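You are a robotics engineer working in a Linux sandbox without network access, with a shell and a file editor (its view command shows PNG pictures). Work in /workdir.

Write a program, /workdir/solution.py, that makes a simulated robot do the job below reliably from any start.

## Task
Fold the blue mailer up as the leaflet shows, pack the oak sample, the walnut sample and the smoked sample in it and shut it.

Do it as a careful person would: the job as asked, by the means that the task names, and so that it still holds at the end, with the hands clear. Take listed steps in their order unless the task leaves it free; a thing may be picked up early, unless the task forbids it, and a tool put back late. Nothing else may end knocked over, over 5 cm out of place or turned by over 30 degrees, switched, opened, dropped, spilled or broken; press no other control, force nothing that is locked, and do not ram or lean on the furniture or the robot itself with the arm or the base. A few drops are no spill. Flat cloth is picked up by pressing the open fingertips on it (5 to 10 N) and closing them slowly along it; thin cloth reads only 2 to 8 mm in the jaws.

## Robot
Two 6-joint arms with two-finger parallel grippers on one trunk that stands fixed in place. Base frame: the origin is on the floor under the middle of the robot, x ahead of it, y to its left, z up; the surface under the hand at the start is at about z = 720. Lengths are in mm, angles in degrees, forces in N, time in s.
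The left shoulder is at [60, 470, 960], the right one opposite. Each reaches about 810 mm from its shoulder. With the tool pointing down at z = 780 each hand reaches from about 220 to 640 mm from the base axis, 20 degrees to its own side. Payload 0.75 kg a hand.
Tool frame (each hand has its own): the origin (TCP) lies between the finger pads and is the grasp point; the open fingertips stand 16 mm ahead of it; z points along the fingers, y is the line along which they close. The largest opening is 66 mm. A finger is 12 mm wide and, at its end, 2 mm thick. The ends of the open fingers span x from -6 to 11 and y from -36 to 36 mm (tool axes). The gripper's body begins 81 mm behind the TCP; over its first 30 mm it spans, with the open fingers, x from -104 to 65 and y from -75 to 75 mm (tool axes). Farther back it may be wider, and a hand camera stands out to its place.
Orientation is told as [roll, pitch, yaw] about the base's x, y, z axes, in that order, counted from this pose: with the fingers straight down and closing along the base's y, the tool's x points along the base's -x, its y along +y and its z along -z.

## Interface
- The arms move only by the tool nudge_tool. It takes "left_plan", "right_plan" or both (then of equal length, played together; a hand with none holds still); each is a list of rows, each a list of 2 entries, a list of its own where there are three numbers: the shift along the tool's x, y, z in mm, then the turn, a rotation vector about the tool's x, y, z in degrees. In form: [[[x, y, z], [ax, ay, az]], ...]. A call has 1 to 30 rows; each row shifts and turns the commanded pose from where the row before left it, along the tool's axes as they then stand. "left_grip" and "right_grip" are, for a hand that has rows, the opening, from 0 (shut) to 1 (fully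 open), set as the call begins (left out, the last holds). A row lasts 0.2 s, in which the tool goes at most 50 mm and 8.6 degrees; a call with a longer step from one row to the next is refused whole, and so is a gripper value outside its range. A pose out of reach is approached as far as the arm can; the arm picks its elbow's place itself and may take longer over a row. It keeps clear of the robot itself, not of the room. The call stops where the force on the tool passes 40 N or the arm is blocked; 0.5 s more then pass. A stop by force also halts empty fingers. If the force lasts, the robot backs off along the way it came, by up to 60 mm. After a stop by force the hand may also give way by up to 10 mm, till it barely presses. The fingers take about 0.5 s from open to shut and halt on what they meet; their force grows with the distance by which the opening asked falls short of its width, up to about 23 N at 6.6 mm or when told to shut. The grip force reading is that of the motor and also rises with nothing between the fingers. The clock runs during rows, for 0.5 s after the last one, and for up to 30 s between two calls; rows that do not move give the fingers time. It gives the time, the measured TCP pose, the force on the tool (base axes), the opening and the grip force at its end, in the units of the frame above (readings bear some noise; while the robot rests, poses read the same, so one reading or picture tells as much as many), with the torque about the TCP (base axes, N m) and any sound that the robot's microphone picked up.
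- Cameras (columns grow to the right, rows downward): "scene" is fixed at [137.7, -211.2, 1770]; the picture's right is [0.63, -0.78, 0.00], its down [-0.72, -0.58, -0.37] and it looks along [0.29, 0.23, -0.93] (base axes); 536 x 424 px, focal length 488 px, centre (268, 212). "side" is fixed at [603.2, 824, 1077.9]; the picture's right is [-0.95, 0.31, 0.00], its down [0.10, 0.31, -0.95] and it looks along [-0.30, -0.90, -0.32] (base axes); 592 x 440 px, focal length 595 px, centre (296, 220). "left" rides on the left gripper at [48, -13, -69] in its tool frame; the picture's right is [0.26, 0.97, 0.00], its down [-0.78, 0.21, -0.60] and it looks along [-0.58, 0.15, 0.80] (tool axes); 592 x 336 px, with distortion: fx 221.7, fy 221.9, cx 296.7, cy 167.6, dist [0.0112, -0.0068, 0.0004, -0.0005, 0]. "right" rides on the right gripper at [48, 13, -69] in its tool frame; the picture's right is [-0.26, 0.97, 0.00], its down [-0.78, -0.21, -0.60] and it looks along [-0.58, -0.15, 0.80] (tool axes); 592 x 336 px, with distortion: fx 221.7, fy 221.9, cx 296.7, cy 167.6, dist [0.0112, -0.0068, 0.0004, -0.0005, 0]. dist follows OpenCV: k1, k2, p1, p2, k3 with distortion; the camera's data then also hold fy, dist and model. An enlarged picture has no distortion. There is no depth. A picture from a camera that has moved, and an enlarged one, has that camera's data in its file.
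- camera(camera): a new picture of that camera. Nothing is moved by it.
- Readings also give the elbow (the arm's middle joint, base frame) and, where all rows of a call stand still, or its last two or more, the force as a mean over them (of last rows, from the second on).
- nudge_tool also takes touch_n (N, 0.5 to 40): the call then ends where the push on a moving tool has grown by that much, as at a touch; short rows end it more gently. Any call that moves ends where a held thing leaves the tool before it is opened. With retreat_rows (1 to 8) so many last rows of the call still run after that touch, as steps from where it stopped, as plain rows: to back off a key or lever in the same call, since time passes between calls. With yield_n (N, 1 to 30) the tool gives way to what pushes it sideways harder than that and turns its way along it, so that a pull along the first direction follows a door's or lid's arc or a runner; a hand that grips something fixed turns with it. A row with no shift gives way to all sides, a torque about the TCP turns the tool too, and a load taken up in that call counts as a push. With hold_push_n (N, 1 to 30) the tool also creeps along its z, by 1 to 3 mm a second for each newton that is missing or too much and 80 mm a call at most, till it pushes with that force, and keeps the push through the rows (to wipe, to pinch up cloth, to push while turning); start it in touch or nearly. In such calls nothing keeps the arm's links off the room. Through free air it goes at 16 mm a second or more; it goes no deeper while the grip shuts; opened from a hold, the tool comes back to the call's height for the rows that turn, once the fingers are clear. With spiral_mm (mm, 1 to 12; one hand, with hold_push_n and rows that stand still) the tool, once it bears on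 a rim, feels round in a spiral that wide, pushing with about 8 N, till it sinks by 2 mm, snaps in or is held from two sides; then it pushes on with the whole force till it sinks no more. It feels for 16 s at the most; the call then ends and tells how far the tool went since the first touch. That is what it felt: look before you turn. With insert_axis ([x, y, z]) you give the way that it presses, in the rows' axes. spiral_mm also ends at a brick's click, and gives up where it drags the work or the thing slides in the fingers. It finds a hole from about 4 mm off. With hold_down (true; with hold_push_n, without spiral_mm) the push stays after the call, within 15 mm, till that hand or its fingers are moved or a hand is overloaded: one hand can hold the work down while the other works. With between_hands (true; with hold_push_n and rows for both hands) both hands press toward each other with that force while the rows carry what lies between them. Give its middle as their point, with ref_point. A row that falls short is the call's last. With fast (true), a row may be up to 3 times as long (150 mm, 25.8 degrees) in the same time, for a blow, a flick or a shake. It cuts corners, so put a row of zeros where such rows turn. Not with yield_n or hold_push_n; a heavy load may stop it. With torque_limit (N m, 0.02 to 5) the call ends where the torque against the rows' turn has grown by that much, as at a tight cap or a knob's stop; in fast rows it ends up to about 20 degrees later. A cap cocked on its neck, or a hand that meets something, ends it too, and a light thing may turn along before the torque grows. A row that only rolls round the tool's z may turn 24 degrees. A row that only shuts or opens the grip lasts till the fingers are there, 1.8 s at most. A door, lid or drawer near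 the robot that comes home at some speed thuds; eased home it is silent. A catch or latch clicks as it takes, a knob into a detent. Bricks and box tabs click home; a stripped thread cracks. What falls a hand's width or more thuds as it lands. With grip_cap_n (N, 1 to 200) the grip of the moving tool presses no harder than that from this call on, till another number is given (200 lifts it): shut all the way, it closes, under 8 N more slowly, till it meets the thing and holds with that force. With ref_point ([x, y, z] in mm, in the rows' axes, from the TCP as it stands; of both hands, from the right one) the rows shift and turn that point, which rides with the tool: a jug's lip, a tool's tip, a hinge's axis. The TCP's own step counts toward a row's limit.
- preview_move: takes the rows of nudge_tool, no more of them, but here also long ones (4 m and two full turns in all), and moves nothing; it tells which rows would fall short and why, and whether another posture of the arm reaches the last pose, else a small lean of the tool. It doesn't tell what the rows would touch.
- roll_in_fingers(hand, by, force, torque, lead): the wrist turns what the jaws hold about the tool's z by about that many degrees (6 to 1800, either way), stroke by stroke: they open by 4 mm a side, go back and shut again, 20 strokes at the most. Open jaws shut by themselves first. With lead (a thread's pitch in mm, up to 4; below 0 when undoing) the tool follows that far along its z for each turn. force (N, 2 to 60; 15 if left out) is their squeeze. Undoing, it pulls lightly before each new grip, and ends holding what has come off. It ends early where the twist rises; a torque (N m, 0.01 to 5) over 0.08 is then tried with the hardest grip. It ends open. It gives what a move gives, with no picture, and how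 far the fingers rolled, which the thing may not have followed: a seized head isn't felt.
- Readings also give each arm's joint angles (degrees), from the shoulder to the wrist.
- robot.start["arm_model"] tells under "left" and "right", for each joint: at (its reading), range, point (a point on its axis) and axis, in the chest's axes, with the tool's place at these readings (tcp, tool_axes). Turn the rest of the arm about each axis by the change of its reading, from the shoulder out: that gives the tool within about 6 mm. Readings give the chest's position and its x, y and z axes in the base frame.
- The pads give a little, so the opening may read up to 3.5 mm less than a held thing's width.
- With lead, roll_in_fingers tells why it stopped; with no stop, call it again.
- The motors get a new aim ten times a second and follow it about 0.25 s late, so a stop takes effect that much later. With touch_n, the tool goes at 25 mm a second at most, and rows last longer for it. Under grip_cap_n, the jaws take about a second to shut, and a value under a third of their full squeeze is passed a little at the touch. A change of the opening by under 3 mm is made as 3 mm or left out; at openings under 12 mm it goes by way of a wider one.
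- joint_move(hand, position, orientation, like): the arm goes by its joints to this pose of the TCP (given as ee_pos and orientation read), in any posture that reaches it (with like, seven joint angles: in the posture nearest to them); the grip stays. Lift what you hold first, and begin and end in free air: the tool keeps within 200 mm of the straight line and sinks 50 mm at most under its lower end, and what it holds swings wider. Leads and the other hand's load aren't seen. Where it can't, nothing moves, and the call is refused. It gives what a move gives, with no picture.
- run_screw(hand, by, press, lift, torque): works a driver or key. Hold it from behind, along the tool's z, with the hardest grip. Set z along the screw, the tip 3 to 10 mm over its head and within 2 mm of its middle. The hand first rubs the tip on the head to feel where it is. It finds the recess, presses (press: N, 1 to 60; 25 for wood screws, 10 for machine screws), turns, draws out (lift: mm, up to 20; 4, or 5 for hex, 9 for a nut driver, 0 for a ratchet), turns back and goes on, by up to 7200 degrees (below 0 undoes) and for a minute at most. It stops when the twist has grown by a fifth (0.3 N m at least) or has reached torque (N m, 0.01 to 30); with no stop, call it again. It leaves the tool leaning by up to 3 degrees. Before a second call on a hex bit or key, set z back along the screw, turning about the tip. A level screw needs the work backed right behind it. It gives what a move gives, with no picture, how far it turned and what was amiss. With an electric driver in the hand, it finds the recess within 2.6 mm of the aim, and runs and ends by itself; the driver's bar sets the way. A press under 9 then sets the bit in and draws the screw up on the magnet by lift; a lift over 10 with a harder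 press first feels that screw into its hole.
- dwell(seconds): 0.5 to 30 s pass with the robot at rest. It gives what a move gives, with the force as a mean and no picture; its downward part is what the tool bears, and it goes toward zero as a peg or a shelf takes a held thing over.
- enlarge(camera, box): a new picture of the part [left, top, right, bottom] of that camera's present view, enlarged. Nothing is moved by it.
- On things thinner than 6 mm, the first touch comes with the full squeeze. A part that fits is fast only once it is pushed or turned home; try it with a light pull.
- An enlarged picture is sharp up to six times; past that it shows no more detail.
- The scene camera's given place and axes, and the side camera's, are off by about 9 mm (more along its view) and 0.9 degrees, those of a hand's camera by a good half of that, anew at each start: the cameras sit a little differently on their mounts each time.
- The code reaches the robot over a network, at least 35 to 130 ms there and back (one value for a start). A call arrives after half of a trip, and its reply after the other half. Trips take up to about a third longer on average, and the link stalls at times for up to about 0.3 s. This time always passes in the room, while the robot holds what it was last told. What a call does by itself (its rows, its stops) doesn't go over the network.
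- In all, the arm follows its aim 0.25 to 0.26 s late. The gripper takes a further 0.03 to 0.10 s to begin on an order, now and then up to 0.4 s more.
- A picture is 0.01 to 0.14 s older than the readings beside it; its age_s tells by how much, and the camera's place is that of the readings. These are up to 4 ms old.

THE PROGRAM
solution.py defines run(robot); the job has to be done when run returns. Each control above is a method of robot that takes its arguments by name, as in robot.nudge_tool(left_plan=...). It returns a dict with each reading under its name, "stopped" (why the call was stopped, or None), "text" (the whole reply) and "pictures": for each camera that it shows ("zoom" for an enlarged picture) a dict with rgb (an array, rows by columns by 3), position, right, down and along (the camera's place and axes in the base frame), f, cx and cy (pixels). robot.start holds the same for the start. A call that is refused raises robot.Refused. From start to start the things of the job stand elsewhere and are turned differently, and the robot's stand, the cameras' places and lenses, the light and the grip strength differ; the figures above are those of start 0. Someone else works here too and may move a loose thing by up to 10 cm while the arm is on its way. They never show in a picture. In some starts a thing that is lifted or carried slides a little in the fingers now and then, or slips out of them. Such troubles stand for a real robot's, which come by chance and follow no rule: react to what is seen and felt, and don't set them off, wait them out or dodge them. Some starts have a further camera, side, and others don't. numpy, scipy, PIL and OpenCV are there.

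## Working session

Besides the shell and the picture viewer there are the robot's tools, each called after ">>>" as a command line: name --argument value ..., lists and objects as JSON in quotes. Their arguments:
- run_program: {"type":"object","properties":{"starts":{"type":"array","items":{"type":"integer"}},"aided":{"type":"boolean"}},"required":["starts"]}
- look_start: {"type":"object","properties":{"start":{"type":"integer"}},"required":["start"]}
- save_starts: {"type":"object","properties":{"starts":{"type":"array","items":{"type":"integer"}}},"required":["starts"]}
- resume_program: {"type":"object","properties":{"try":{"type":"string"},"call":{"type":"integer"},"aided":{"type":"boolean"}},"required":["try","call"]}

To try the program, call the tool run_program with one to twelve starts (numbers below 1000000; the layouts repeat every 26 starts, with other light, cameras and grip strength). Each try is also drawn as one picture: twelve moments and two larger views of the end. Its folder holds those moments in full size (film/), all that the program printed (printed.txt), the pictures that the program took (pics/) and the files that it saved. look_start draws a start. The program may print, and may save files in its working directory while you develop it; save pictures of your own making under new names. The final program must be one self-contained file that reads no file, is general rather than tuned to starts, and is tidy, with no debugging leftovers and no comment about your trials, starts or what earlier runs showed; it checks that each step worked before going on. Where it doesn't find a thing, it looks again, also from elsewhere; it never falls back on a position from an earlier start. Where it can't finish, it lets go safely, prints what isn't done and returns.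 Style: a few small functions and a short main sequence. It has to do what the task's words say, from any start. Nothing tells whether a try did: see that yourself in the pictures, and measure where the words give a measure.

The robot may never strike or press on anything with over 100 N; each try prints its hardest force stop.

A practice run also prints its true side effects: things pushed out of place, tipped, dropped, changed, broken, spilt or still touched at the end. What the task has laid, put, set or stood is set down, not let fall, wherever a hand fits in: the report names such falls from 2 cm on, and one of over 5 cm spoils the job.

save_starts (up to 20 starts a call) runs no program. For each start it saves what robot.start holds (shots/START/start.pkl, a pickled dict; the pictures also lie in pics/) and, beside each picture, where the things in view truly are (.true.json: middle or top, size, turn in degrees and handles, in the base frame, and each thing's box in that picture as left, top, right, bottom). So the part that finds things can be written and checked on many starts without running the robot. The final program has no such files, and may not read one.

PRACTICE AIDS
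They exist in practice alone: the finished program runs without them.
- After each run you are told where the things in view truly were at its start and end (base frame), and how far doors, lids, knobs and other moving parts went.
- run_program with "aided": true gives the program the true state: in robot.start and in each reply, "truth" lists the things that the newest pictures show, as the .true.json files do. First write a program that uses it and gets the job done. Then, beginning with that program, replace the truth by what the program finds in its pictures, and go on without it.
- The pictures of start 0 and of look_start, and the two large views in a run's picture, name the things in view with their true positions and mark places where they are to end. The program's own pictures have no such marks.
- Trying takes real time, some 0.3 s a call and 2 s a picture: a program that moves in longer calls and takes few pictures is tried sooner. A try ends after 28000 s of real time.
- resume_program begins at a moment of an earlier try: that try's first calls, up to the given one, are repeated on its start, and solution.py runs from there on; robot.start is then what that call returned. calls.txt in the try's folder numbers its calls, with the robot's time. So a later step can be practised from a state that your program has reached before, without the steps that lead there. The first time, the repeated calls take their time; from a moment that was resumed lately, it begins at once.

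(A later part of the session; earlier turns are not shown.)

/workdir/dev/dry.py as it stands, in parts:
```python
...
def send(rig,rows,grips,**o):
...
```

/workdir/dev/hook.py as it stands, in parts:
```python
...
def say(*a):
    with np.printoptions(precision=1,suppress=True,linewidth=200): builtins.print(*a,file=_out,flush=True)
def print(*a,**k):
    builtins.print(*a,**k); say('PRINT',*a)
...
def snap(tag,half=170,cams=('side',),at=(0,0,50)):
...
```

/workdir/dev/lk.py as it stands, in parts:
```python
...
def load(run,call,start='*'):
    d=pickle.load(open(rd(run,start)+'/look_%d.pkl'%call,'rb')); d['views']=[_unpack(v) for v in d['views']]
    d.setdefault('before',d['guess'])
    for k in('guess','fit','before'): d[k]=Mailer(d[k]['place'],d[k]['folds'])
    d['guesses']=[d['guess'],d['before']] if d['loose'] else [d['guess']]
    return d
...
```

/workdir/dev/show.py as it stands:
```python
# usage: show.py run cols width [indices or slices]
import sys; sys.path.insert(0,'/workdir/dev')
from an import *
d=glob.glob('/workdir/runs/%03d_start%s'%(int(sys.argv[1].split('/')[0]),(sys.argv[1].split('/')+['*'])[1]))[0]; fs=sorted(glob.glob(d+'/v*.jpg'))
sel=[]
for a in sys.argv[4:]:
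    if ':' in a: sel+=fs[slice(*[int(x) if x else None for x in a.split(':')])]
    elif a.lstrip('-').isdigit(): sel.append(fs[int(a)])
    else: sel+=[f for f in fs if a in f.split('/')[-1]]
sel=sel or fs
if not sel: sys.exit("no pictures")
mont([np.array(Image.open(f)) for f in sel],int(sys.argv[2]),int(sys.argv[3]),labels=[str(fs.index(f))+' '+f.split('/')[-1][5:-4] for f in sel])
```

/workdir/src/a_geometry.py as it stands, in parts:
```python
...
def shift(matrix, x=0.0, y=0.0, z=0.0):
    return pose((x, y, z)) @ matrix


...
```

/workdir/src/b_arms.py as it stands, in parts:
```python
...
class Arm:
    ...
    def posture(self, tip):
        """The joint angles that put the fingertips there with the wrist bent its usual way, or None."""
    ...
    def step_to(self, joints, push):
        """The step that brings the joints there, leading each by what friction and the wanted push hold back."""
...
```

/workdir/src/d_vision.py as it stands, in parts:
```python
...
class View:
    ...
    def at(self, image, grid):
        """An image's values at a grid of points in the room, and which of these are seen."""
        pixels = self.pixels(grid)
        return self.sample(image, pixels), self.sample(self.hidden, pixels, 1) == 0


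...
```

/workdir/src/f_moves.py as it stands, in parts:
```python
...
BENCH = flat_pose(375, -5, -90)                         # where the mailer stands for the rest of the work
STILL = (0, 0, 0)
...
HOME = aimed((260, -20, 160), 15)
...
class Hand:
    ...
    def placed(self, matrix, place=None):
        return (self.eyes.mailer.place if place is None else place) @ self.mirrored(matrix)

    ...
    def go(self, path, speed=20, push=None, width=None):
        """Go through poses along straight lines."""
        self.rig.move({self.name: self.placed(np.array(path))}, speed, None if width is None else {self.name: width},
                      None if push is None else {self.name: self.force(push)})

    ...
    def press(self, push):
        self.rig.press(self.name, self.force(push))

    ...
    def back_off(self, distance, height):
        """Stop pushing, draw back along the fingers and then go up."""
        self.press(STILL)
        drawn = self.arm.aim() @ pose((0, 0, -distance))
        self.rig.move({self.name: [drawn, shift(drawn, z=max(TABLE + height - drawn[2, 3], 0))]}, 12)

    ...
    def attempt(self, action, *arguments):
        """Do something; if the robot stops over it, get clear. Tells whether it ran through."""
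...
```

```bash
cd /workdir; grep -n "^#7[5-9][0-9] \|^#8[0-6][0-9] " runs/059_start56/all.txt | cut -d: -f2- | cut -c1-200; ls runs/059_start56/v*.jpg | tail -12
```

```text
#751 t1680 stand_at:1016 | L* at[-259,-25,159] err[-1.8,-2.5,-0.6] push[0,0,0] F[0,-1,2] w65.9 | R  at[42,-53,49] err[-3.4,2.5,-0.5] push[0,0,-8] F[2,1,11] w2.6
#753 t1684 unpinch_wall:1397 | L  at[-263,-22,159] err[-2.1,-2.7,-1.0] push[0,0,0] F[0,-1,2] w65.9 | R* at[37,-54,49] err[-3.9,2.2,-0.4] push[0,0,0] F[3,-2,3] w2.6
#754 t1686 unpinch_wall:1398 | L  at[-263,-22,159] err[-2.3,-2.9,-1.2] push[0,0,0] F[1,-1,2] w65.9 | R* at[37,-54,49] err[-4.0,2.3,-0.2] push[0,0,0] F[3,-2,2] w23.7
#755 t1688 unpinch_wall:1399 | L  at[-263,-22,159] err[-2.5,-3.0,-1.4] push[0,0,0] F[0,-1,2] w65.9 | R* at[172,-60,97] err[-3.9,1.1,-2.3] push[0,0,0] F[-5,5,-4] w23.7
#756 t1694 home:1001 | L  at[-264,-22,158] err[-2.7,-3.1,-1.7] push[0,0,0] F[0,-1,2] w65.9 | R* at[257,-36,156] err[-1.8,-2.9,-4.3] push[0,0,0] F[0,-1,-5] w65.8
#759 t1701 hold_side:1803 | L* at[-174,-12,118] err[-0.7,-0.3,1.1] push[0,0,0] F[2,1,3] w0.0 | R  at[261,-31,157] err[-1.7,-1.0,-2.6] push[0,0,0] F[0,1,-4] w65.8
#760 t1702 hold_side:1804 | L* at[-91,-10,78] err[-2.1,1.8,1.0] push[0,0,0] F[-3,-3,4] w0.0 | R  at[261,-30,158] err[-1.7,-0.7,-2.3] push[0,0,0] F[-1,1,-4] w65.8
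#761 t1703 hold_side:1805 | L* at[-89,-10,77] err[-0.2,2.2,0.6] push[0,0,0] F[-4,-5,5] w0.0 | R  at[261,-30,158] err[-1.7,-0.6,-2.1] push[0,0,0] F[-1,1,-4] w65.8
#762 t1704 hold_side:1805 | L* at[-88,-12,77] err[0.5,-0.2,0.0] push[0,0,0] F[-3,-4,4] w0.0 | R  at[260,-30,158] err[-1.8,-0.5,-1.8] push[0,0,0] F[-1,1,-3] w65.8
#763 t1706 hold_side:1806 | L* at[-82,-11,68] err[0.8,1.2,1.3] push[0,0,0] F[-3,-5,5] w0.0 | R  at[260,-30,158] err[-1.9,-0.3,-1.6] push[0,0,0] F[-1,1,-4] w65.8
#764 t1707 hold_side:1807 | L* at[-82,-11,64] err[0.8,0.9,-2.1] push[0,0,-14] F[1,3,16] w0.0 | R  at[260,-30,159] err[-1.9,-0.2,-1.4] push[0,0,0] F[-2,2,-3] w65.8
#767 t1712 crease_lid:1753 | L  at[-79,-14,64] err[0.9,0.8,-2.1] push[0,0,-14] F[2,3,17] w0.0 | R* at[198,76,167] err[-2.2,-3.8,-3.4] push[0,0,0] F[3,-9,0] w0.0
#768 t1714 crease_lid:1754 | L  at[-80,-14,64] err[0.8,0.7,-2.1] push[0,0,-14] F[1,3,17] w0.0 | R* at[12,76,138] err[-2.5,-0.5,-3.0] push[0,0,0] F[13,-14,0] w0.0
#769 t1721 crease_lid:1755 | L  at[-79,-15,64] err[1.3,-0.3,-2.1] push[0,0,-14] F[2,3,18] w0.0 | R* at[14,-17,93] err[0.1,7.3,5.0] push[0,0,-3] F[-2,4,4] w0.0
#770 t1722 crease_lid:1755 | L  at[-79,-15,64] err[1.3,-0.3,-2.2] push[0,0,-14] F[1,3,18] w0.0 | R* at[14,-20,84] err[-0.1,3.9,-3.9] push[0,0,-3] F[-2,4,4] w0.0
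#771 t1728 crease_lid:1756 | L  at[-79,-15,64] err[1.3,-0.4,-2.1] push[0,0,-14] F[1,3,18] w0.0 | R  at[15,-21,83] err[0.4,3.1,-5.1] push[0,0,-3] F[-1,3,4] w0.0
#773 t1731 crease_lid:1757 | L  at[-79,-15,64] err[1.3,-0.5,-2.1] push[0,0,-14] F[1,3,19] w0.0 | R* at[13,15,133] err[-1.6,-0.8,-3.1] push[0,0,0] F[10,-10,0] w0.0
#774 t1734 crease_lid:1758 | L  at[-79,-15,64] err[1.3,-0.5,-2.1] push[0,0,-14] F[1,1,20] w0.0 | R* at[198,42,184] err[-1.8,1.8,-5.7] push[0,0,0] F[-6,9,-1] w0.0
#775 t1737 stand_at:1016 | L  at[-79,-15,64] err[1.3,-0.5,-2.1] push[0,0,-14] F[0,0,20] w0.0 | R* at[262,-27,157] err[-3.6,-0.7,-3.0] push[0,0,0] F[-5,7,-1] w65.6
#777 t1742 stand_at:1016 | L  at[-79,-16,64] err[1.2,-0.6,-2.2] push[0,0,-14] F[1,1,19] w0.0 | R* at[194,-87,186] err[-1.5,-0.3,-4.1] push[0,0,0] F[2,1,-5] w65.6
#779 t1748 stand_at:1016 | L  at[-79,-16,64] err[1.2,-0.6,-2.2] push[0,0,-14] F[1,1,19] w0.0 | R* at[261,-28,158] err[-4.0,-1.9,-1.9] push[0,0,0] F[-1,0,3] w65.6
#781 t1753 tuck_in:1779 | L  at[-79,-14,64] err[1.2,-0.6,-2.2] push[0,0,-14] F[0,2,20] w0.0 | R* at[199,-3,186] err[-1.4,-2.6,-3.8] push[0,0,0] F[5,-6,0] w51.5
#782 t1757 tuck_in:1780 | L  at[-79,-14,64] err[1.2,-0.7,-2.2] push[0,0,-14] F[1,1,19] w0.0 | R* at[13,-26,130] err[-2.9,3.0,-0.4] push[0,0,0] F[-2,2,3] w51.5
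#783 t1757 tuck_in:1781 | L  at[-79,-14,64] err[1.2,-0.7,-2.2] push[0,0,-14] F[0,1,20] w0.0 | R* at[16,-28,126] err[-0.4,0.8,-4.1] push[0,0,0] F[-7,4,0] w51.5
#784 t1758 tuck_in:1781 | L  at[-79,-14,64] err[1.2,-0.7,-2.2] push[0,0,-14] F[1,2,19] w0.0 | R* at[19,-31,124] err[2.8,-2.2,-6.3] push[0,0,0] F[-4,4,-2] w51.5
#785 t1759 tuck_in:1781 | L  at[-79,-14,64] err[1.2,-0.8,-2.2] push[0,0,-14] F[1,1,20] w0.0 | R* at[16,-27,127] err[-0.4,1.4,-3.1] push[0,0,0] F[1,1,-5] w51.5
#786 t1760 tuck_in:1781 | L  at[-79,-14,64] err[1.2,-0.8,-2.2] push[0,0,-14] F[1,1,19] w0.0 | R* at[15,-27,133] err[-1.2,1.5,2.3] push[0,0,0] F[2,-1,-4] w51.5
#787 t1761 tuck_in:1781 | L  at[-79,-14,64] err[1.2,-0.8,-2.2] push[0,0,-14] F[0,1,19] w0.0 | R* at[14,-29,129] err[-1.8,0.1,-1.5] push[0,0,0] F[-1,1,3] w51.5
#788 t1762 tuck_in:1782 | L  at[-79,-14,64] err[1.2,-0.8,-2.2] push[0,0,-14] F[1,0,19] w0.0 | R* at[13,-28,122] err[-3.3,1.2,-0.5] push[0,0,0] F[-2,2,4] w51.7
#789 t1764 tuck_in:1786 | L  at[-79,-15,64] err[1.1,-0.8,-2.2] push[0,0,-14] F[1,2,19] w0.0 | R* at[13,-27,112] err[-3.1,-1.9,-6.6] push[0,0,0] F[-9,5,-1] w44.0
#790 t1766 tuck_in:1787 | L  at[-79,-15,64] err[1.1,-0.8,-2.2] push[0,0,-14] F[-1,0,19] w0.0 | R* at[13,-27,112] err[-3.1,-1.9,-6.5] push[0,0,0] F[-9,5,-2] w43.8
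#791 t1767 tuck_in:1786 | L  at[-79,-15,64] err[1.1,-0.8,-2.2] push[0,0,-14] F[1,1,19] w0.0 | R* at[12,-24,111] err[-3.8,-3.6,-5.1] push[0,0,0] F[-10,4,-1] w34.9
#792 t1768 tuck_in:1787 | L  at[-79,-15,64] err[1.1,-0.8,-2.2] push[0,0,-14] F[0,1,20] w0.0 | R* at[12,-24,111] err[-3.8,-3.2,-5.2] push[0,0,0] F[-10,5,-2] w38.2
#793 t1770 tuck_in:1786 | L  at[-79,-14,64] err[1.1,-0.7,-2.2] push[0,0,-14] F[1,1,19] w0.0 | R* at[12,-22,110] err[-4.4,-5.1,-5.3] push[0,0,0] F[-8,2,-1] w29.8
#794 t1771 tuck_in:1787 | L  at[-79,-14,64] err[1.1,-0.7,-2.2] push[0,0,-14] F[1,1,19] w0.0 | R* at[12,-22,110] err[-4.4,-5.2,-5.2] push[0,0,0] F[-5,1,-3] w29.8
#795 t1773 tuck_in:1786 | L  at[-79,-14,64] err[1.0,-0.7,-2.2] push[0,0,-14] F[2,1,20] w0.0 | R* at[10,-19,113] err[-6.4,-5.7,-2.1] push[0,0,0] F[-2,-2,4] w23.4
#796 t1774 tuck_in:1787 | L  at[-79,-14,65] err[1.3,-0.7,-1.8] push[0,0,-14] F[0,-2,1] w0.0 | R* at[10,-19,113] err[-6.5,-5.9,-2.2] push[0,0,0] F[0,0,0] w24.0
#797 t1775 attempt:1042 | L* at[-81,-15,64] err[-0.8,-1.1,-2.0] push[0,0,-14] F[7,6,9] w0.0 | R  at[9,-20,113] err[-0.8,-0.6,-0.1] push[0,0,0] F[0,-1,0] w23.8
#798 t1776 withdraw:1006 | L  at[-81,-15,64] err[-1.1,-1.2,-2.0] push[0,0,-14] F[7,6,10] w0.0 | R* at[9,-20,113] err[-1.1,-0.7,-0.0] push[0,0,0] F[-7,2,-1] w23.7
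#799 t1778 withdraw:1007 | L  at[-81,-15,64] err[-1.3,-1.3,-2.1] push[0,0,-14] F[5,6,10] w0.0 | R* at[8,-20,113] err[-1.3,-1.1,-0.1] push[0,0,0] F[0,-1,0] w35.8
#800 t1779 back_off:996 | L  at[-81,-15,64] err[-1.4,-1.3,-2.1] push[0,0,-14] F[6,5,11] w0.0 | R* at[8,-21,112] err[-1.6,-1.5,-0.1] push[0,0,0] F[1,0,0] w35.8
#801 t1781 back_off:998 | L  at[-82,-15,64] err[-1.7,-1.4,-2.1] push[0,0,-14] F[6,4,12] w0.0 | R* at[36,-52,167] err[3.9,0.8,-2.3] push[0,0,0] F[-9,4,-3] w35.7
#802 t1784 withdraw:1011 | L  at[-82,-15,64] err[-2.1,-1.5,-2.0] push[0,0,-14] F[4,4,10] w0.0 | R* at[200,-54,167] err[0.2,-1.5,-0.1] push[0,0,0] F[-8,2,-2] w35.7
#803 t1790 home:1001 | L  at[-83,-15,64] err[-2.7,-1.7,-2.0] push[0,0,-14] F[4,3,13] w0.0 | R* at[270,-18,151] err[4.0,-7.3,-8.6] push[0,0,0] F[3,-6,0] w65.8
#804 t1793 home:1001 | L  at[-83,-15,65] err[-2.7,-1.7,-1.9] push[0,0,-14] F[3,3,12] w0.0 | R* at[266,-14,159] err[-0.0,-4.3,-0.7] push[0,0,0] F[3,-8,-1] w65.8
#805 t1794 let_up:1336 | L* at[-82,-14,67] err[-1.9,-0.1,0.0] push[0,0,0] F[1,0,-5] w0.0 | R  at[265,-14,160] err[-0.7,-3.9,-0.2] push[0,0,0] F[3,-7,0] w65.8
#806 t1795 let_up:1337 | L* at[-82,-13,72] err[0.1,0.4,-0.1] push[0,0,0] F[4,3,-8] w0.0 | R  at[265,-14,160] err[-0.8,-3.7,-0.1] push[0,0,0] F[2,-6,1] w65.8
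#807 t1796 back_off:996 | L* at[-82,-14,73] err[-0.2,0.0,0.1] push[0,0,0] F[3,4,-8] w0.0 | R  at[265,-14,160] err[-0.8,-3.6,-0.0] push[0,0,0] F[1,-5,1] w65.8
#808 t1797 back_off:998 | L* at[-110,-16,101] err[-0.4,-0.4,1.0] push[0,0,0] F[2,5,-7] w0.0 | R  at[265,-13,160] err[-1.1,-3.2,0.1] push[0,0,0] F[1,-4,1] w65.8
#809 t1803 home:1001 | L* at[-252,-36,162] err[1.5,-1.4,2.3] push[0,0,0] F[1,0,-5] w65.9 | R  at[265,-13,161] err[-1.2,-2.5,0.5] push[0,0,0] F[2,-5,1] w65.8
#811 t1808 stand_at:1016 | L  at[-252,-34,164] err[1.8,0.1,3.8] push[0,0,0] F[-1,2,-2] w65.9 | R* at[201,-74,190] err[2.0,-0.1,-0.3] push[0,0,0] F[-2,2,-3] w65.8
#813 t1813 stand_at:1016 | L  at[-251,-34,165] err[2.2,0.5,4.7] push[0,0,0] F[0,2,-2] w65.9 | R* at[265,-14,160] err[-0.9,-3.6,-0.4] push[0,0,0] F[-2,0,3] w65.8
#815 t1823 hold_side:1803 | L* at[-172,-13,117] err[0.7,-0.7,0.5] push[0,0,0] F[1,1,3] w0.0 | R  at[268,-44,158] err[-0.6,-4.4,-2.0] push[0,0,0] F[0,0,3] w65.8
#816 t1825 hold_side:1804 | L* at[-88,-11,77] err[1.4,0.6,0.4] push[0,0,0] F[-3,-4,5] w0.0 | R  at[268,-44,158] err[-0.5,-4.4,-2.1] push[0,0,0] F[0,-1,2] w65.8
#817 t1826 hold_side:1805 | L* at[-88,-11,75] err[0.7,0.6,-1.1] push[0,0,0] F[2,2,2] w0.0 | R  at[268,-44,158] err[-0.4,-4.5,-2.2] push[0,0,0] F[-1,0,2] w65.8
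#818 t1826 hold_side:1805 | L* at[-90,-13,75] err[-0.7,-1.1,-1.1] push[0,0,0] F[3,2,-6] w0.0 | R  at[268,-45,158] err[-0.4,-4.6,-2.3] push[0,0,0] F[0,-2,2] w65.8
#819 t1827 hold_side:1805 | L* at[-90,-11,78] err[-0.7,1.2,1.1] push[0,0,0] F[3,3,-6] w0.0 | R  at[268,-45,158] err[-0.3,-4.7,-2.3] push[0,0,0] F[0,-3,2] w65.8
#820 t1828 hold_side:1805 | L* at[-89,-11,77] err[0.4,1.1,0.0] push[0,0,0] F[-1,1,4] w0.0 | R  at[268,-45,158] err[-0.3,-4.7,-2.3] push[0,0,0] F[0,-2,1] w65.8
#821 t1830 hold_side:1806 | L* at[-82,-11,68] err[0.9,0.9,1.5] push[0,0,0] F[-3,-4,6] w0.0 | R  at[268,-45,158] err[-0.3,-4.7,-2.4] push[0,0,0] F[0,-2,2] w65.8
#822 t1831 hold_side:1807 | L* at[-83,-12,65] err[-0.1,0.2,-1.8] push[0,0,-14] F[0,0,19] w0.0 | R  at[268,-45,158] err[-0.2,-4.8,-2.5] push[0,0,0] F[0,-3,2] w65.8
#825 t1834 tuck_in:1779 | L  at[-82,-15,65] err[-0.1,0.1,-1.8] push[0,0,-14] F[0,0,18] w0.0 | R* at[201,-4,189] err[0.7,-4.4,-0.9] push[0,0,0] F[6,-7,-2] w49.8
#826 t1838 tuck_in:1780 | L  at[-82,-15,65] err[-0.0,0.1,-1.9] push[0,0,-14] F[0,0,17] w0.0 | R* at[16,-27,133] err[-0.1,-0.1,1.9] push[0,0,0] F[-1,2,4] w49.8
#827 t1839 tuck_in:1781 | L  at[-82,-15,65] err[-0.0,0.1,-1.9] push[0,0,-14] F[1,0,18] w0.0 | R* at[18,-28,129] err[1.3,-1.7,-2.4] push[0,0,0] F[9,-7,0] w49.8
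#828 t1839 tuck_in:1781 | L  at[-82,-15,65] err[-0.0,0.1,-1.9] push[0,0,-14] F[1,0,18] w0.0 | R* at[17,-28,130] err[0.9,-1.4,-1.0] push[0,0,0] F[9,-8,1] w49.8
#829 t1840 tuck_in:1781 | L  at[-82,-15,65] err[0.1,0.1,-1.9] push[0,0,-14] F[1,0,18] w0.0 | R* at[17,-26,130] err[0.4,0.6,-1.2] push[0,0,0] F[-7,6,-1] w49.8
#830 t1841 tuck_in:1781 | L  at[-82,-15,65] err[0.0,0.1,-1.9] push[0,0,-14] F[-1,-1,18] w0.0 | R* at[16,-28,129] err[-0.2,-1.1,-2.2] push[0,0,0] F[-10,8,-1] w49.8
#831 t1842 tuck_in:1781 | L  at[-82,-15,65] err[0.0,0.1,-1.9] push[0,0,-14] F[1,1,17] w0.0 | R* at[17,-28,129] err[0.8,-0.9,-2.4] push[0,0,0] F[-7,6,-4] w49.8
#832 t1843 tuck_in:1782 | L  at[-82,-15,65] err[0.0,0.1,-1.9] push[0,0,-14] F[0,0,18] w0.0 | R* at[16,-28,126] err[-0.2,-1.0,2.3] push[0,0,0] F[-3,2,4] w49.8
#833 t1845 tuck_in:1786 | L  at[-82,-15,65] err[0.0,0.1,-1.9] push[0,0,-14] F[1,0,17] w0.0 | R* at[16,-26,117] err[-0.4,-3.6,-3.6] push[0,0,0] F[-9,7,-1] w41.9
#834 t1846 tuck_in:1787 | L  at[-82,-15,65] err[0.0,0.1,-1.9] push[0,0,-14] F[2,0,17] w0.0 | R* at[16,-26,117] err[-0.2,-3.5,-3.6] push[0,0,0] F[-9,7,-1] w41.9
#835 t1848 tuck_in:1786 | L  at[-82,-15,65] err[0.0,0.1,-1.9] push[0,0,-14] F[1,0,18] w0.0 | R* at[15,-23,116] err[-0.8,-4.9,-3.7] push[0,0,0] F[-9,5,-1] w34.1
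#836 t1848 tuck_in:1787 | L  at[-82,-15,65] err[0.0,0.1,-1.9] push[0,0,-14] F[1,1,19] w0.0 | R* at[15,-23,116] err[-0.8,-4.7,-3.7] push[0,0,0] F[-8,6,-1] w34.1
#837 t1850 tuck_in:1786 | L  at[-82,-15,64] err[-0.1,-0.0,-2.5] push[0,0,-14] F[1,1,17] w0.0 | R* at[15,-21,116] err[-1.2,-6.1,-2.6] push[0,0,0] F[-9,3,0] w27.5
#838 t1851 tuck_in:1787 | L  at[-82,-15,64] err[-0.1,-0.0,-2.5] push[0,0,-14] F[1,1,17] w0.0 | R* at[15,-20,116] err[-1.2,-5.9,-2.4] push[0,0,0] F[-8,3,-1] w27.5
#839 t1853 tuck_in:1786 | L  at[-82,-15,64] err[-0.2,0.2,-2.4] push[0,0,-14] F[-1,-2,1] w0.0 | R* at[14,-20,116] err[-2.2,-8.5,-1.8] push[0,0,0] F[1,-2,1] w23.0
#840 t1854 tuck_in:1786 | L* at[-83,-14,64] err[-1.6,0.5,-2.3] push[0,0,-14] F[7,8,8] w0.0 | R* at[13,-16,117] err[-3.4,-5.1,-0.6] push[0,0,0] F[-6,1,3] w22.2
#841 t1855 tuck_in:1787 | L  at[-83,-14,64] err[-1.6,0.5,-2.3] push[0,0,-14] F[7,8,8] w0.0 | R* at[13,-16,117] err[-3.4,-5.0,-0.5] push[0,0,0] F[-6,1,2] w22.2
#842 t1859 tuck_in:1788 | L  at[-84,-14,64] err[-2.1,0.3,-2.3] push[0,0,-14] F[6,7,10] w0.0 | R* at[13,-33,92] err[-3.7,-4.5,3.9] push[0,0,0] F[-1,-2,5] w22.6
#843 t1863 tuck_in:1790 | L  at[-84,-15,64] err[-2.3,-0.0,-2.4] push[0,0,-14] F[6,6,9] w0.0 | R* at[18,-37,88] err[1.5,1.4,1.7] push[0,0,0] F[0,-1,-4] w38.1
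#844 t1865 tuck_in:1790 | L  at[-84,-15,64] err[-2.4,-0.1,-2.4] push[0,0,-14] F[5,7,11] w0.0 | R* at[20,-43,84] err[3.3,4.0,4.6] push[0,0,0] F[7,-4,4] w50.4
#845 t1868 tuck_in:1792 | L  at[-84,-15,64] err[-2.6,-0.3,-2.4] push[0,0,-14] F[5,6,10] w0.0 | R* at[21,-52,62] err[4.7,0.5,0.2] push[0,0,-3] F[11,-7,7] w49.8
#846 t1870 tuck_in:1793 | L  at[-85,-15,64] err[-2.7,-0.2,-2.5] push[0,0,-14] F[5,5,11] w0.0 | R* at[21,-52,61] err[4.8,0.3,-0.5] push[0,0,-10] F[5,-4,15] w49.6
#847 t1875 tuck_in:1794 | L  at[-85,-15,64] err[-2.9,-0.3,-2.3] push[0,0,-14] F[4,6,12] w0.0 | R  at[21,-52,61] err[4.5,0.4,-0.5] push[0,0,-10] F[5,-3,15] w49.6
#849 t1876 tuck_in:1795 | L  at[-85,-15,64] err[-2.9,-0.4,-2.2] push[0,0,-14] F[2,4,12] w0.0 | R* at[20,-51,62] err[3.4,2.0,0.9] push[0,0,0] F[9,-6,2] w49.9
#850 t1879 tuck_in:1796 | L  at[-85,-15,64] err[-3.0,-0.5,-2.2] push[0,0,-14] F[3,5,12] w0.0 | R* at[22,-51,77] err[5.3,1.8,-4.4] push[0,0,0] F[0,0,-5] w49.9
#851 t1882 tuck_in:1797 | L  at[-85,-15,64] err[-3.2,-0.7,-2.2] push[0,0,-14] F[2,3,12] w0.0 | R* at[201,1,169] err[0.6,0.6,-0.6] push[0,0,0] F[-7,8,-3] w49.9
#852 t1883 let_up:1336 | L* at[-83,-16,68] err[-0.9,-1.0,1.3] push[0,0,0] F[-1,1,-2] w0.0 | R  at[201,0,169] err[0.7,-0.0,-0.7] push[0,0,0] F[-6,7,-2] w49.9
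#853 t1884 let_up:1337 | L* at[-82,-15,73] err[0.5,0.3,-0.8] push[0,0,0] F[2,5,-10] w0.0 | R  at[201,0,169] err[1.0,-0.5,-0.8] push[0,0,0] F[-5,7,-2] w49.9
#854 t1886 back_off:996 | L* at[-82,-16,73] err[0.5,0.2,-0.7] push[0,0,0] F[4,5,-9] w0.0 | R  at[201,-1,169] err[1.1,-0.6,-0.8] push[0,0,0] F[-5,6,-3] w49.9
#855 t1887 back_off:998 | L* at[-111,-19,99] err[-0.4,-2.2,-1.5] push[0,0,0] F[3,4,-9] w0.0 | R  at[201,-1,169] err[1.1,-0.8,-0.7] push[0,0,0] F[-6,6,-2] w49.9
#856 t1893 home:1001 | L* at[-249,-27,162] err[0.3,-0.4,2.3] push[0,0,0] F[0,1,-5] w65.9 | R  at[201,-1,170] err[1.4,-1.0,-0.4] push[0,0,0] F[-4,5,-2] w49.9
#857 t1896 stand_at:1016 | L  at[-249,-26,163] err[0.6,0.4,3.1] push[0,0,0] F[0,1,-2] w65.9 | R* at[269,-34,161] err[-1.3,0.1,0.9] push[0,0,0] F[-5,8,-1] w65.9
#859 t1901 stand_at:1016 | L  at[-248,-26,164] err[1.2,0.8,3.9] push[0,0,0] F[1,1,-3] w65.9 | R* at[202,-92,190] err[2.2,0.9,-0.3] push[0,0,0] F[1,2,-4] w65.9
#861 t1906 stand_at:1016 | L  at[-248,-25,165] err[1.3,1.2,4.6] push[0,0,0] F[1,2,-3] w65.9 | R* at[269,-36,161] err[-1.3,-1.6,0.9] push[0,0,0] F[-1,1,2] w65.9
#864 t1914 stand_at:1016 | L  at[-248,-25,166] err[1.8,1.8,5.8] push[0,0,0] F[1,1,-1] w65.9 | R* at[202,-92,189] err[2.2,1.3,-0.7] push[0,0,0] F[2,0,-5] w65.9
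#866 t1920 stand_at:1016 | L  at[-248,-25,166] err[2.0,1.9,6.2] push[0,0,0] F[2,2,-1] w65.9 | R* at[270,-35,160] err[-0.4,-1.2,0.5] push[0,0,0] F[-1,0,3] w65.9
#869 t1928 stand_at:1016 | L  at[-247,-25,166] err[2.1,1.9,6.4] push[0,0,0] F[0,1,-2] w65.9 | R* at[201,-91,190] err[1.5,1.7,-0.2] push[0,0,0] F[0,3,-4] w65.9
runs/059_start56/v065_743_hold.jpg
runs/059_start56/v066_752_look.jpg
runs/059_start56/v067_758_look.jpg
runs/059_start56/v068_766_look.jpg
runs/059_start56/v069_772_hold.jpg
runs/059_start56/v070_780_look.jpg
runs/059_start56/v071_814_look.jpg
runs/059_start56/v072_824_look.jpg
runs/059_start56/v073_848_hold.jpg
runs/059_start56/v074_862_look.jpg
runs/059_start56/v075_867_look.jpg
runs/059_start56/v076_875_look.jpg
```

```bash
cd /workdir; python3 dev/show.py 059/56 2 800 848_hold 862_look 772_hold; ls runs/059_start56/film; grep -n "lwt\|left wall top" runs/059_start56/*.txt | grep -v "^runs/059_start56/log" | head
```

```text
00_0s.png
01_46s.png
02_118s.png
03_179s.png
04_285s.png
05_435s.png
06_687s.png
07_852s.png
08_1062s.png
09_1284s.png
10_1642s.png
11_1961s.png
```

View /workdir/dev/a.png

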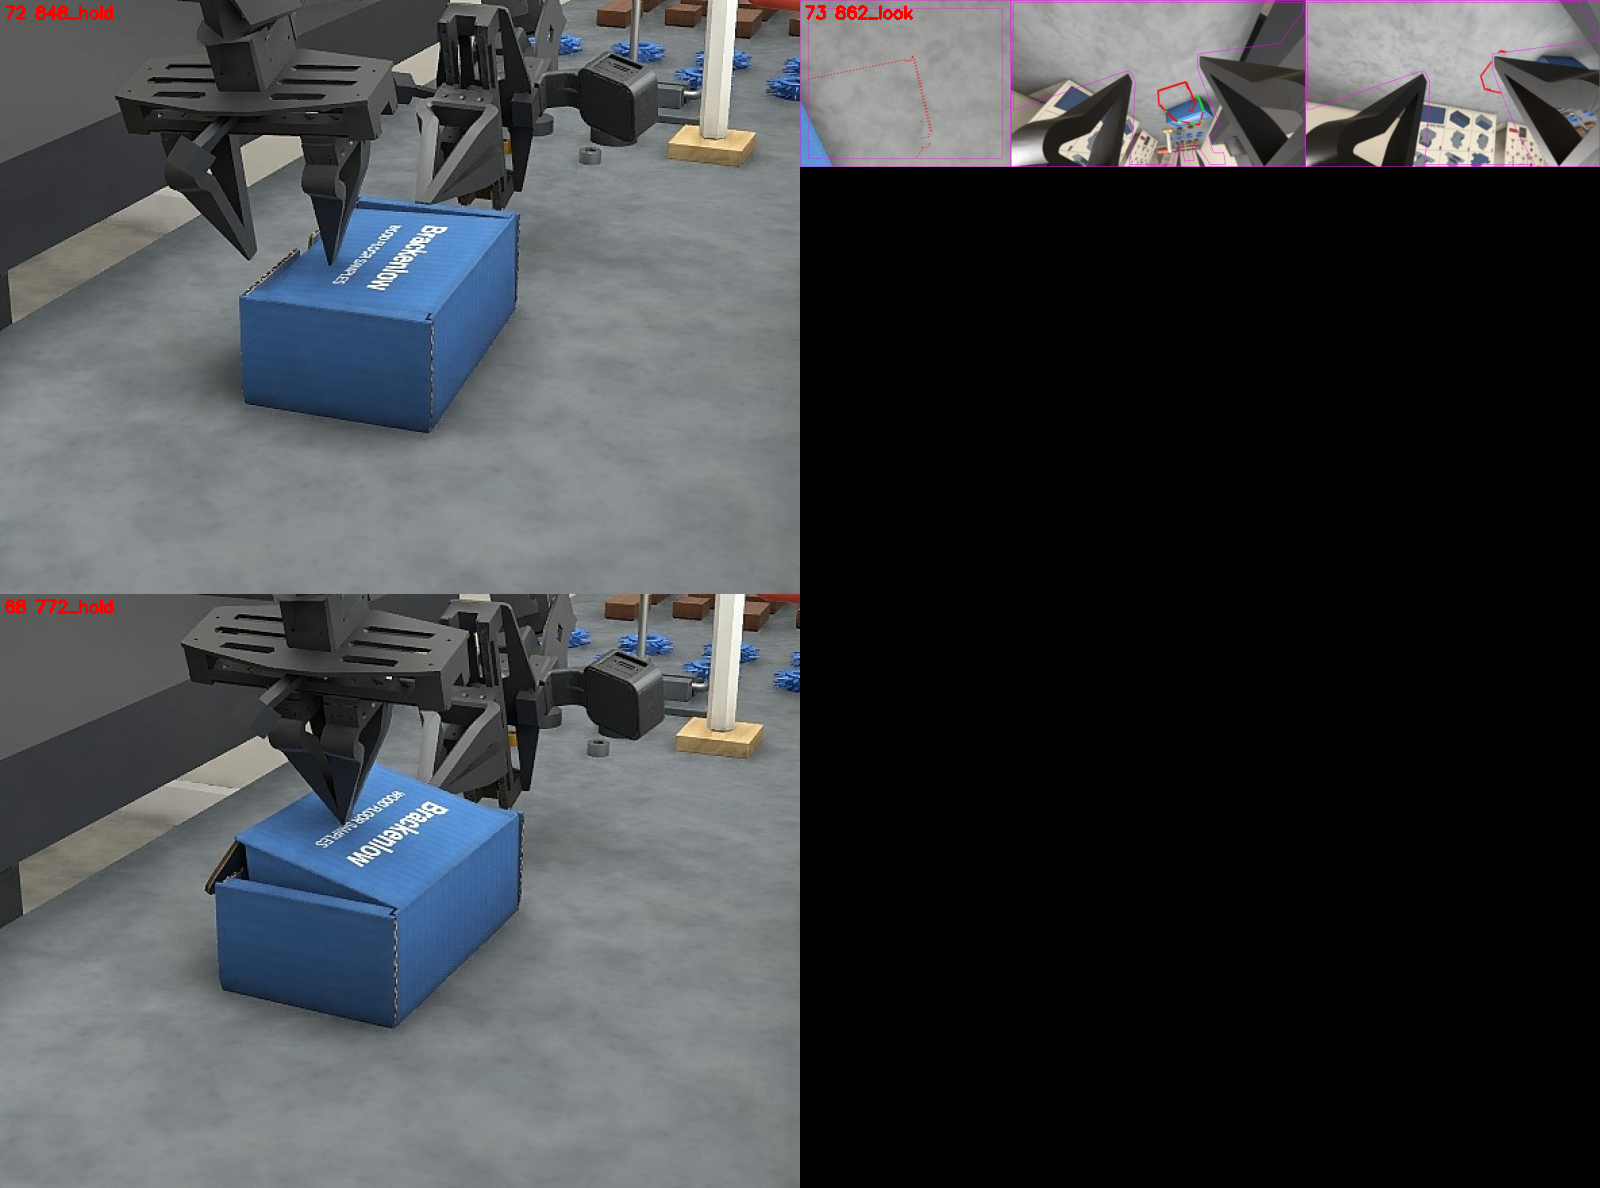

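```bash
cd /workdir; for s in 61 62; do echo "=== $s"; sed -n '/step 11/,$p' runs/059_start$s/log.txt | cut -c1-190 | sed -e 's/front=.*lid=/lid=/; s/lfe=90 lbe=90//; s/lo=90 lt=88 li=92 rfe=90 rbe=90//; s/ro=90 rt=88 ri=92//'; done; for s in 46 52 53 54 56 57 58 59 60 61 62 64; do echo -n "$s: "; grep -E "hold_side:1807|tuck_in:1794" runs/059_start$s/all.txt | cut -d'|' -f2 | sed -e 's/push.*F/F/; s/w0.0//' | tr '\n' ' '; grep -c "left the tool" <(sed -n '/step 11/,$p' runs/059_start$s/log.txt); done
```

```text
=== 61
== #786 t1737 real 1162 step 11 shutting the lid
#796 t1752 look ok E(380,-2,-90.3) lid=-2 tuck=67  lw=92  rw=96  | 425/510 0.7s
           T(375,-1,-90.0 tilt 0) bw=89 fw=90 lbe=89 lfe=89 liw=92 llw=92 low=90 lwt=87 rlw=95 tf=66
#796 t1752 right crease_lid 0
      hold err [  7.2   1.8 -13.4] F [2.8 0.3 4.4]
#802 snap hold T(369,-2,-93.0 tilt 0) fw=90 lbe=90 lfe=90 liw=92 llw=92 low=90 lwt=87 lid=83 rlw=95 rwt=81 tf=65
#810 t1792 look ok E(373,-2,-92.9) lid=49 tuck=68  lw=92  rw=95  | 398/493 3.5s lid 121/131 tuck 77/78
           T(369,-2,-93.0 tilt 0) bw=91 fw=90 lbe=90 lfe=90 liw=92 llw=92 low=90 lwt=87 lid=50 rlw=95 tf=65
#810 t1792 right tuck_in 0
   #823 stopped in row 6 (right hand): the held thing left the tool; the commanded pose is now the measured one
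      hold err [-1.3  3.4  4.4] F [-5.6 -8.4 20.2]
#832 snap hold T(382,5,-84.0 tilt 0) fw=91 lbe=90 lfe=89 liw=92 llw=92 low=90 lwt=88 lid=87 rfe=90 rlw=95 tf=32
#846 t1866 look ok E(386,7,-84.1) lid=52 tuck=57  lw=92  rw=92  | 483/593 2.9s lid 139/166 tuck 89/101
           T(381,5,-84.0 tilt 0) lbe=90 lfe=89 liw=92 llw=92 low=90 lwt=88 rfe=90 riw=98 rlw=95 row=90 rwt=81 tf=53
#857 t1884 look ok E(386,5,-84.0) lid=51 tuck=57  lw=92  rw=93  | 344/403 0.4s
           T(381,5,-84.0 tilt 0) bw=91 fw=91 lbe=90 lfe=90 liw=87 llw=92 low=90 lwt=93 lid=53 rlw=95 tf=53
#857 t1884 right tuck_in 1
   #872 stopped in row 5 (right hand): the held thing left the tool; the commanded pose is now the measured one
      hold err [ 1.4  1.1 -0.2] F [-2.7 -1.3 15.7]
#881 snap hold T(384,10,-82.0 tilt 0) fw=89 lbe=89 lfe=89 liw=92 llw=92 low=90 lwt=87 lid=92 rfe=89 rwt=82 tf=88
#895 t1958 look FAIL E(356,68,-70.4) lid=92 tuck=87  lw=92  rw=93  | 60/536 2.9s lid 3/85 tuck 0/0
           T(308,165,-154.0 tilt 0) bw=91 fw=89 lbe=90 lfe=89 liw=84 llw=91 low=90 lwt=95 lid=91 rwt=82 tf=89
#900 t1972 look FAIL E(312,166,-128.1) lid=90 tuck=87  lw=92  rw=93  | 85/517 2.9s lid 30/132 tuck 2/36
           T(308,165,-154.0 tilt 0) bw=91 fw=89 lbe=90 lfe=89 liw=84 llw=91 low=90 lwt=95 lid=91 rwt=82 tf=89
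#908 t1994 look FAIL E(313,166,-130.5) lid=93 tuck=83  lw=92  rw=93  | 127/748 4.0s lid 15/107 tuck 0/2
           T(308,165,-154.0 tilt 0) bw=91 fw=89 lbe=90 lfe=89 liw=84 llw=91 low=90 lwt=95 lid=91 rwt=82 tf=89
PRINT Stopped, because the mailer cannot be made out. Not done: shutting the lid
== end #918 t2013 real 1335
=== 62
== #726 t1604 real 1009 step 11 shutting the lid
#736 t1618 look ok E(382,0,-89.9) front=90 back=88 tuck=64  lw=93  rw=88  | 408/505 0.7s
           T(375,-2,-89.0 tilt 1) bw=89 fw=90 lbe=89 lfe=89 liw=85 llw=93 low=90 lwt=94 riw=97 tf=66
#736 t1618 right crease_lid 0
      hold err [ 3.4 -0.3 -4.4] F [2.1 1.3 3.4]
#741 snap hold T(372,-1,-91.0 tilt 0) fw=90 lbe=90 lfe=89 liw=85 llw=93 low=90 lwt=94 lid=74 rlw=89 rwt=82 tf=66
#749 t1657 look ok E(378,0,-91.1) lid=42 tuck=67  lw=93  rw=87  | 495/614 3.2s lid 157/184 tuck 72/79
           T(372,-1,-91.0 tilt 0) bw=91 fw=90 lbe=90 lfe=89 liw=85 llw=93 low=90 lwt=95 lid=44 rlw=88 tf=66
#749 t1657 right tuck_in 0
   #764 stopped in row 3 (right hand): the held thing left the tool; the commanded pose is now the measured one
      hold err [2.  3.8 4.3] F [-5.8 -7.9 22.5]
#773 snap hold T(385,7,-83.0 tilt 0) fw=91 lbe=90 lfe=90 liw=84 llw=93 low=90 lwt=95 lid=87 rfe=90 rwt=82 tf=30
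#787 t1731 look ok E(392,8,-83.5) lid=53 tuck=53  lw=93  rw=87  | 559/666 3.7s lid 167/188 tuck 102/108
           T(385,7,-83.0 tilt 0) lbe=90 lfe=90 liw=84 llw=93 low=90 lwt=95 rfe=90 riw=97 rlw=88 row=90 rwt=82 tf=51
#796 t1748 look ok E(392,7,-83.5) lid=52 tuck=54  lw=93  rw=88  | 369/441 0.7s
           T(385,7,-83.0 tilt 0) bw=91 fw=91 lbe=90 lfe=90 liw=84 llw=93 low=90 lwt=95 lid=54 rlw=88 tf=51
#796 t1748 right tuck_in 1
      hold err [ 1.3  0.7 -0.8] F [-3.8 -6.1 18.9]
#816 snap hold T(387,8,-82.0 tilt 0) fw=89 lbe=90 lfe=89 liw=85 llw=93 low=90 lwt=94 lid=92 rfe=89 rwt=83 tf=88
#830 t1818 look FAIL E(353,70,-66.8) lid=86 tuck=105  lw=93  rw=88  | 95/636 3.0s lid 23/112 tuck 0/4
           T(304,165,-154.0 tilt 0) bw=91 fw=89 lbe=90 lfe=89 liw=84 llw=92 low=90 lwt=95 lid=92 rwt=83 tf=88
#835 t1831 look FAIL E(306,168,-123.7) lid=91 tuck=87  lw=93  rw=88  | 92/614 3.0s lid 14/116 tuck 2/36
           T(304,165,-154.0 tilt 0) bw=91 fw=89 lbe=90 lfe=89 liw=84 llw=92 low=90 lwt=95 lid=92 rwt=83 tf=88
#843 t1854 look FAIL E(309,173,-129.4) lid=91 tuck=91  lw=93  rw=88  | 143/815 4.0s lid 20/124 tuck 2/4
           T(304,165,-154.0 tilt 0) bw=91 fw=89 lbe=90 lfe=89 liw=84 llw=92 low=90 lwt=95 lid=92 rwt=83 tf=88
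PRINT Stopped, because the mailer cannot be made out. Not done: shutting the lid
== end #853 t1872 real 1213
46:  L* at[-81,-11,65] err[1.5,0.9,-1.5] F[0,0,21]    L  at[-80,-11,65] err[1.6,0.2,-1.8] F[0,1,20]   0
52:  L* at[-83,-10,65] err[0.3,2.3,-1.5] F[2,1,20]    L  at[-81,-10,65] err[0.0,1.1,-1.6] F[1,1,20]   0
53:  L* at[-84,-13,65] err[-1.0,-0.6,-1.6] F[1,1,17]    L  at[-85,-14,64] err[-3.1,-3.5,-2.1] F[2,4,12]   1
54:  L* at[-83,-12,65] err[0.1,0.3,-1.5] F[2,0,16]    L  at[-87,-11,65] err[-3.1,-0.4,-1.5] F[4,4,14]   1
56:  L* at[-82,-11,64] err[0.8,0.9,-2.1] F[1,3,16]    L* at[-83,-12,65] err[-0.1,0.2,-1.8] F[0,0,19]    L  at[-85,-15,64] err[-2.9,-0.3,-2.3] F[4,6,12]   3
57:  L* at[-81,-14,64] err[1.7,-2.0,-2.6] F[1,-1,19]    L  at[-81,-14,64] err[2.4,-2.8,-2.7] F[1,2,18]   0
58:  L* at[-82,-10,64] err[0.9,2.3,-2.5] F[0,-2,17]    L  at[-81,-13,64] err[1.5,1.9,-2.6] F[1,1,18]   0
59:  L* at[-82,-11,64] err[0.6,0.6,-2.5] F[1,0,16]    L  at[-83,-10,64] err[1.0,-0.4,-2.6] F[0,1,18]   0
60:  L* at[-82,-9,65] err[1.0,2.6,-1.5] F[1,-2,20]    L  at[-88,-13,65] err[-4.1,-1.5,-1.6] F[3,3,14]   1
61:  L* at[-82,-11,66] err[0.9,0.9,-0.5] F[1,1,21]    L  at[-83,-13,65] err[-3.1,-2.7,-1.0] F[3,3,14]    L* at[-82,-11,66] err[1.0,0.7,-1.0] F[0,-1,20]    L  at[-89,-11,65] err[-3.8,0.6,-1.2] F[3,5,12]   2
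62:  L* at[-83,-10,64] err[-0.1,2.0,-2.8] F[3,4,13]    L  at[-85,-12,64] err[-4.9,-1.4,-3.0] F[3,2,11]    L* at[-84,-11,64] err[-1.2,1.1,-2.5] F[0,-1,18]    L  at[-86,-10,63] err[-1.5,1.8,-3.3] F[-1,1,18]   1
64:  L* at[-81,-13,65] err[1.6,-0.9,-1.6] F[-1,-2,16]    L  at[-79,-11,64] err[2.2,-2.1,-2.1] F[0,1,18]   0
```

```bash
cd /workdir; cat src/e_eyes.py src/i_main.py; cat dev/build.sh dev/sub.py; python3 -c "
import pickle,glob
for s in (56,61,62):
    f=glob.glob('runs/059_start%d/start_*.pkl'%s)[0]; print(s,list(pickle.load(open(f,'rb'))['pictures']))"
```

```text
# ---------------------------------------------------------------- knowing where things are

class Eyes:
    """Calibrates the arms and cameras on the mailer, and keeps track of it."""

    def __init__(self, rig):
        self.rig = rig
        picture = rig.robot.start["pictures"]["scene"]
        self.scene = View(picture, camera_pose(picture))
        self.mailer = Mailer(flat_pose(350, 0, -90))
        self.sightings = []
        self.locked = set()                             # creases that can no longer move

    def view(self, camera, box=None):
        picture = self.rig.picture(camera, box)
        arms = self.rig.arms
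        hulls = [BEAM] + [hull for arm in arms.values() if arm.name != camera for hull in arm_hulls(arm)]
        if camera == "scene":
            return View(picture, self.scene.camera, hulls, margin=int(picture["f"] / 90))
        arm = arms[camera]
        return View(picture, arm.tip() @ inverse(TIP) @ arm.mount, hulls + arm_hulls(arm)[:2])

    def overview(self, mailers, margin):
        """The scene camera's view, enlarged round the given mailers and a margin."""
        corners = np.vstack([corners for mailer in mailers for corners in mailer.corners()])
        pixels = self.scene.pixels(corners[:, None] + block(*[(-margin, margin)] * 2, (0,))).reshape(-1, 2)
        box = np.clip([pixels.min(axis=0), pixels.max(axis=0)], 0, self.scene.blue.shape[::-1])
        return self.view("scene", box.ravel().round())

    def find_blank(self):
        """Search the whole table for the flat blank. Gives the view that shows it, or None."""
        view = self.view("scene")
        rough = search_mailer(view, Mailer(flat_pose(350, 0, -90)), 360, 180)
        self.mailer = refine([view], rough, list(PANELS), 12, locked=PANELS)
        return view if locate_camera(copy(view), self.mailer, self.mailer.place[:3, 3], (6, 1.2)) > 0.6 else None

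    def find_fingertips(self, name):
        """Measure where the open fingertips stand before the hand's camera."""
        arm = self.rig.arms[name]
        view = self.view(name, (166, 36, 426, 186))
        pixels = finger_corners(view, arm)
        corners = carry(TIP, [(6, side * arm.width / 2, 0) for side in (-1, 1)])
        centre = corners.mean(axis=0)

        def misses(change):
            seen = view.pixels(corners, shifted(arm.mount, change, centre))
            return np.r_[(seen - pixels).ravel(), change[:3] / 20, change[3:]]

        fit = least_squares(misses, np.zeros(6))
        if np.linalg.norm(fit.x[:3]) > 28 or np.abs(fit.fun).max() > 3:
            return False
        arm.mount = shifted(arm.mount, fit.x, centre)
        self.calibrate()
        return True

    def sight(self, name):
        """Note where a hand truly stands over the flat blank, for the calibration."""
        arm, view, slack = self.rig.arms[name], self.view(name), (5, 2)
        if not any(sighting[0] == name for sighting in self.sightings):
            view.camera = self.mailer.place @ inverse(search_mailer(view, self.mailer, 80, 12).place) @ view.camera
            slack = (12, 4)
        if locate_camera(view, self.mailer, arm.tip()[:3, 3], slack) < 0.7:
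            return False
        self.sightings.append((name, arm.joints.copy(), inverse(self.mailer.place) @ view.camera))
        self.calibrate()
        return True

    def calibrate(self):
        """Fit the joints' offsets and the blank's place to all sightings. Tells how far off the fingertips remain."""
        arms, place = self.rig.arms, self.mailer.place
        start = np.array([*place[:2, 3], yaw_of(place)])

        def misses(x):
            offsets = dict(zip(arms, x[3:].reshape(2, 6)))
            result = [(x[:3] - start) / (8, 8, 2), x[3:] / np.tile((1.5, 0.5, 0.5, 3, 3, 3), 2)]
            for name, joints, seen in self.sightings:
                model = arms[name].chain(joints + offsets[name])[0] @ TIP
                actual = flat_pose(*x[:3]) @ seen @ inverse(arms[name].mount) @ TIP
                result += [(actual[:3, 3] - model[:3, 3]) / 0.7, turn_vector(actual[:3, :3] @ model[:3, :3].T) / 0.5]
            return np.concatenate(result)

        fit = least_squares(misses, np.r_[start, np.ravel([arm.offset for arm in arms.values()])], loss="soft_l1")
        self.mailer.place = flat_pose(*fit.x[:3])
        for arm, offset in zip(arms.values(), fit.x[3:].reshape(2, 6)):
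            arm.offset = offset
        return 0.7 * np.linalg.norm(fit.fun[15:].reshape(-1, 6)[:, :3], axis=1)

    def follow(self, views, guesses, loose, distance):
        """Take the mailer to be as the views show it, if they show it and its first loose crease well."""
        views, mailer = fit_mailer(views, guesses, loose, self.locked, distance)
        matched, shown = tally(views, mailer)
        if matched < max(50, 0.6 * shown):
            return False
        for rank, name in enumerate(loose):
            matched, shown = tally(views, mailer, hanging_on(name, loose))
            if matched < (0.4 * shown - 3 if rank else max(6, 0.4 * shown)):
                return False
        self.mailer = mailer
        return True

    def lock(self, folds):
        self.mailer = self.mailer.bent(folds)
        self.locked |= set(folds)


# ---------------------------------------------------------------- the job

STEPS = [
    ("finding the blank", calibrate),
    ("making room", clear_the_bench),
    ("raising the back wall", raise_back),
    ("raising the front wall", raise_front),
    ("creasing them", crease_walls),
    ("folding the ears in", fold_ears),
    ("making the side walls", fold_sides),
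    *((f"packing the {wood} sample", partial(pack, wood=wood)) for wood in WOODS),
    ("bending the tuck flap and the wings", bend_flaps),
    ("shutting the lid", shut_lid),
]


def run(robot):
    eyes = Eyes(Rig(robot))
    left, right = Hand("left", eyes), Hand("right", eyes)
    left.other, right.other = right, left
    for number, (_, step) in enumerate(STEPS):
        try:
            step(left, right)
        except (Trouble, robot.Refused) as trouble:
            for hand in (right, left):
                with suppress(Trouble, robot.Refused):
                    hand.withdraw()
            print(f"Stopped, because {trouble}. Not done:", "; ".join(name for name, _ in STEPS[number:]))
            return
    print("The mailer is folded, packed and shut.")
#!/bin/bash
cd /workdir; cat src/*.py dev/hook.py "$@" > solution.py; python3 -m py_compile solution.py
def sub(f,a,b,n=1):
    f='/workdir/src/'+[x for x in __import__('os').listdir('/workdir/src') if x.startswith(f)][0]
    s=open(f).read(); assert s.count(a)==n,(f,a,s.count(a)); open(f,'w').write(s.replace(a,b))
56 ['scene', 'right', 'left', 'side']
61 ['scene', 'right', 'left', 'side']
62 ['scene', 'right', 'left', 'side']
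```

```bash
cd /workdir; cat > dev/x.py <<'E'
SNAP=True
RESUME=(59,796,62)
def FIRST(left,right):
    snap('held',70,at=(-83,-12,64)); snap('held',cams=('left',))
    right.attempt(tuck_in,1)
    snap('shut',70,at=(-83,-12,64)); snap('shut',cams=('left',))
    hand=left
    hand.press(STILL); snap('still',70,at=(-83,-12,64))
    hand.go(shift(hand.at(), z=6), 6); snap('up6',70,at=(-83,-12,64))
    hand.back_off(30,100); snap('back',170,at=(-83,-12,64)); snap('back',cams=('left',))
    arm=hand.arm; goal=arm.posture(hand.placed(HOME,BENCH)); first=arm.goal.copy(); say(first,goal)
    for k in range(1,7):
        a=first+(goal-first)*(k-1)/6; b=first+(goal-first)*k/6
        hand.rig.send({'left':[arm.step_to(j,np.zeros(3)) for j in np.linspace(a,b,6)[1:]]},{'left':66})
        snap('home%d'%k,250,at=(-83,-12,64))
UPTO=0
E
dev/build.sh dev/x.py
```

```text
(no output)
```

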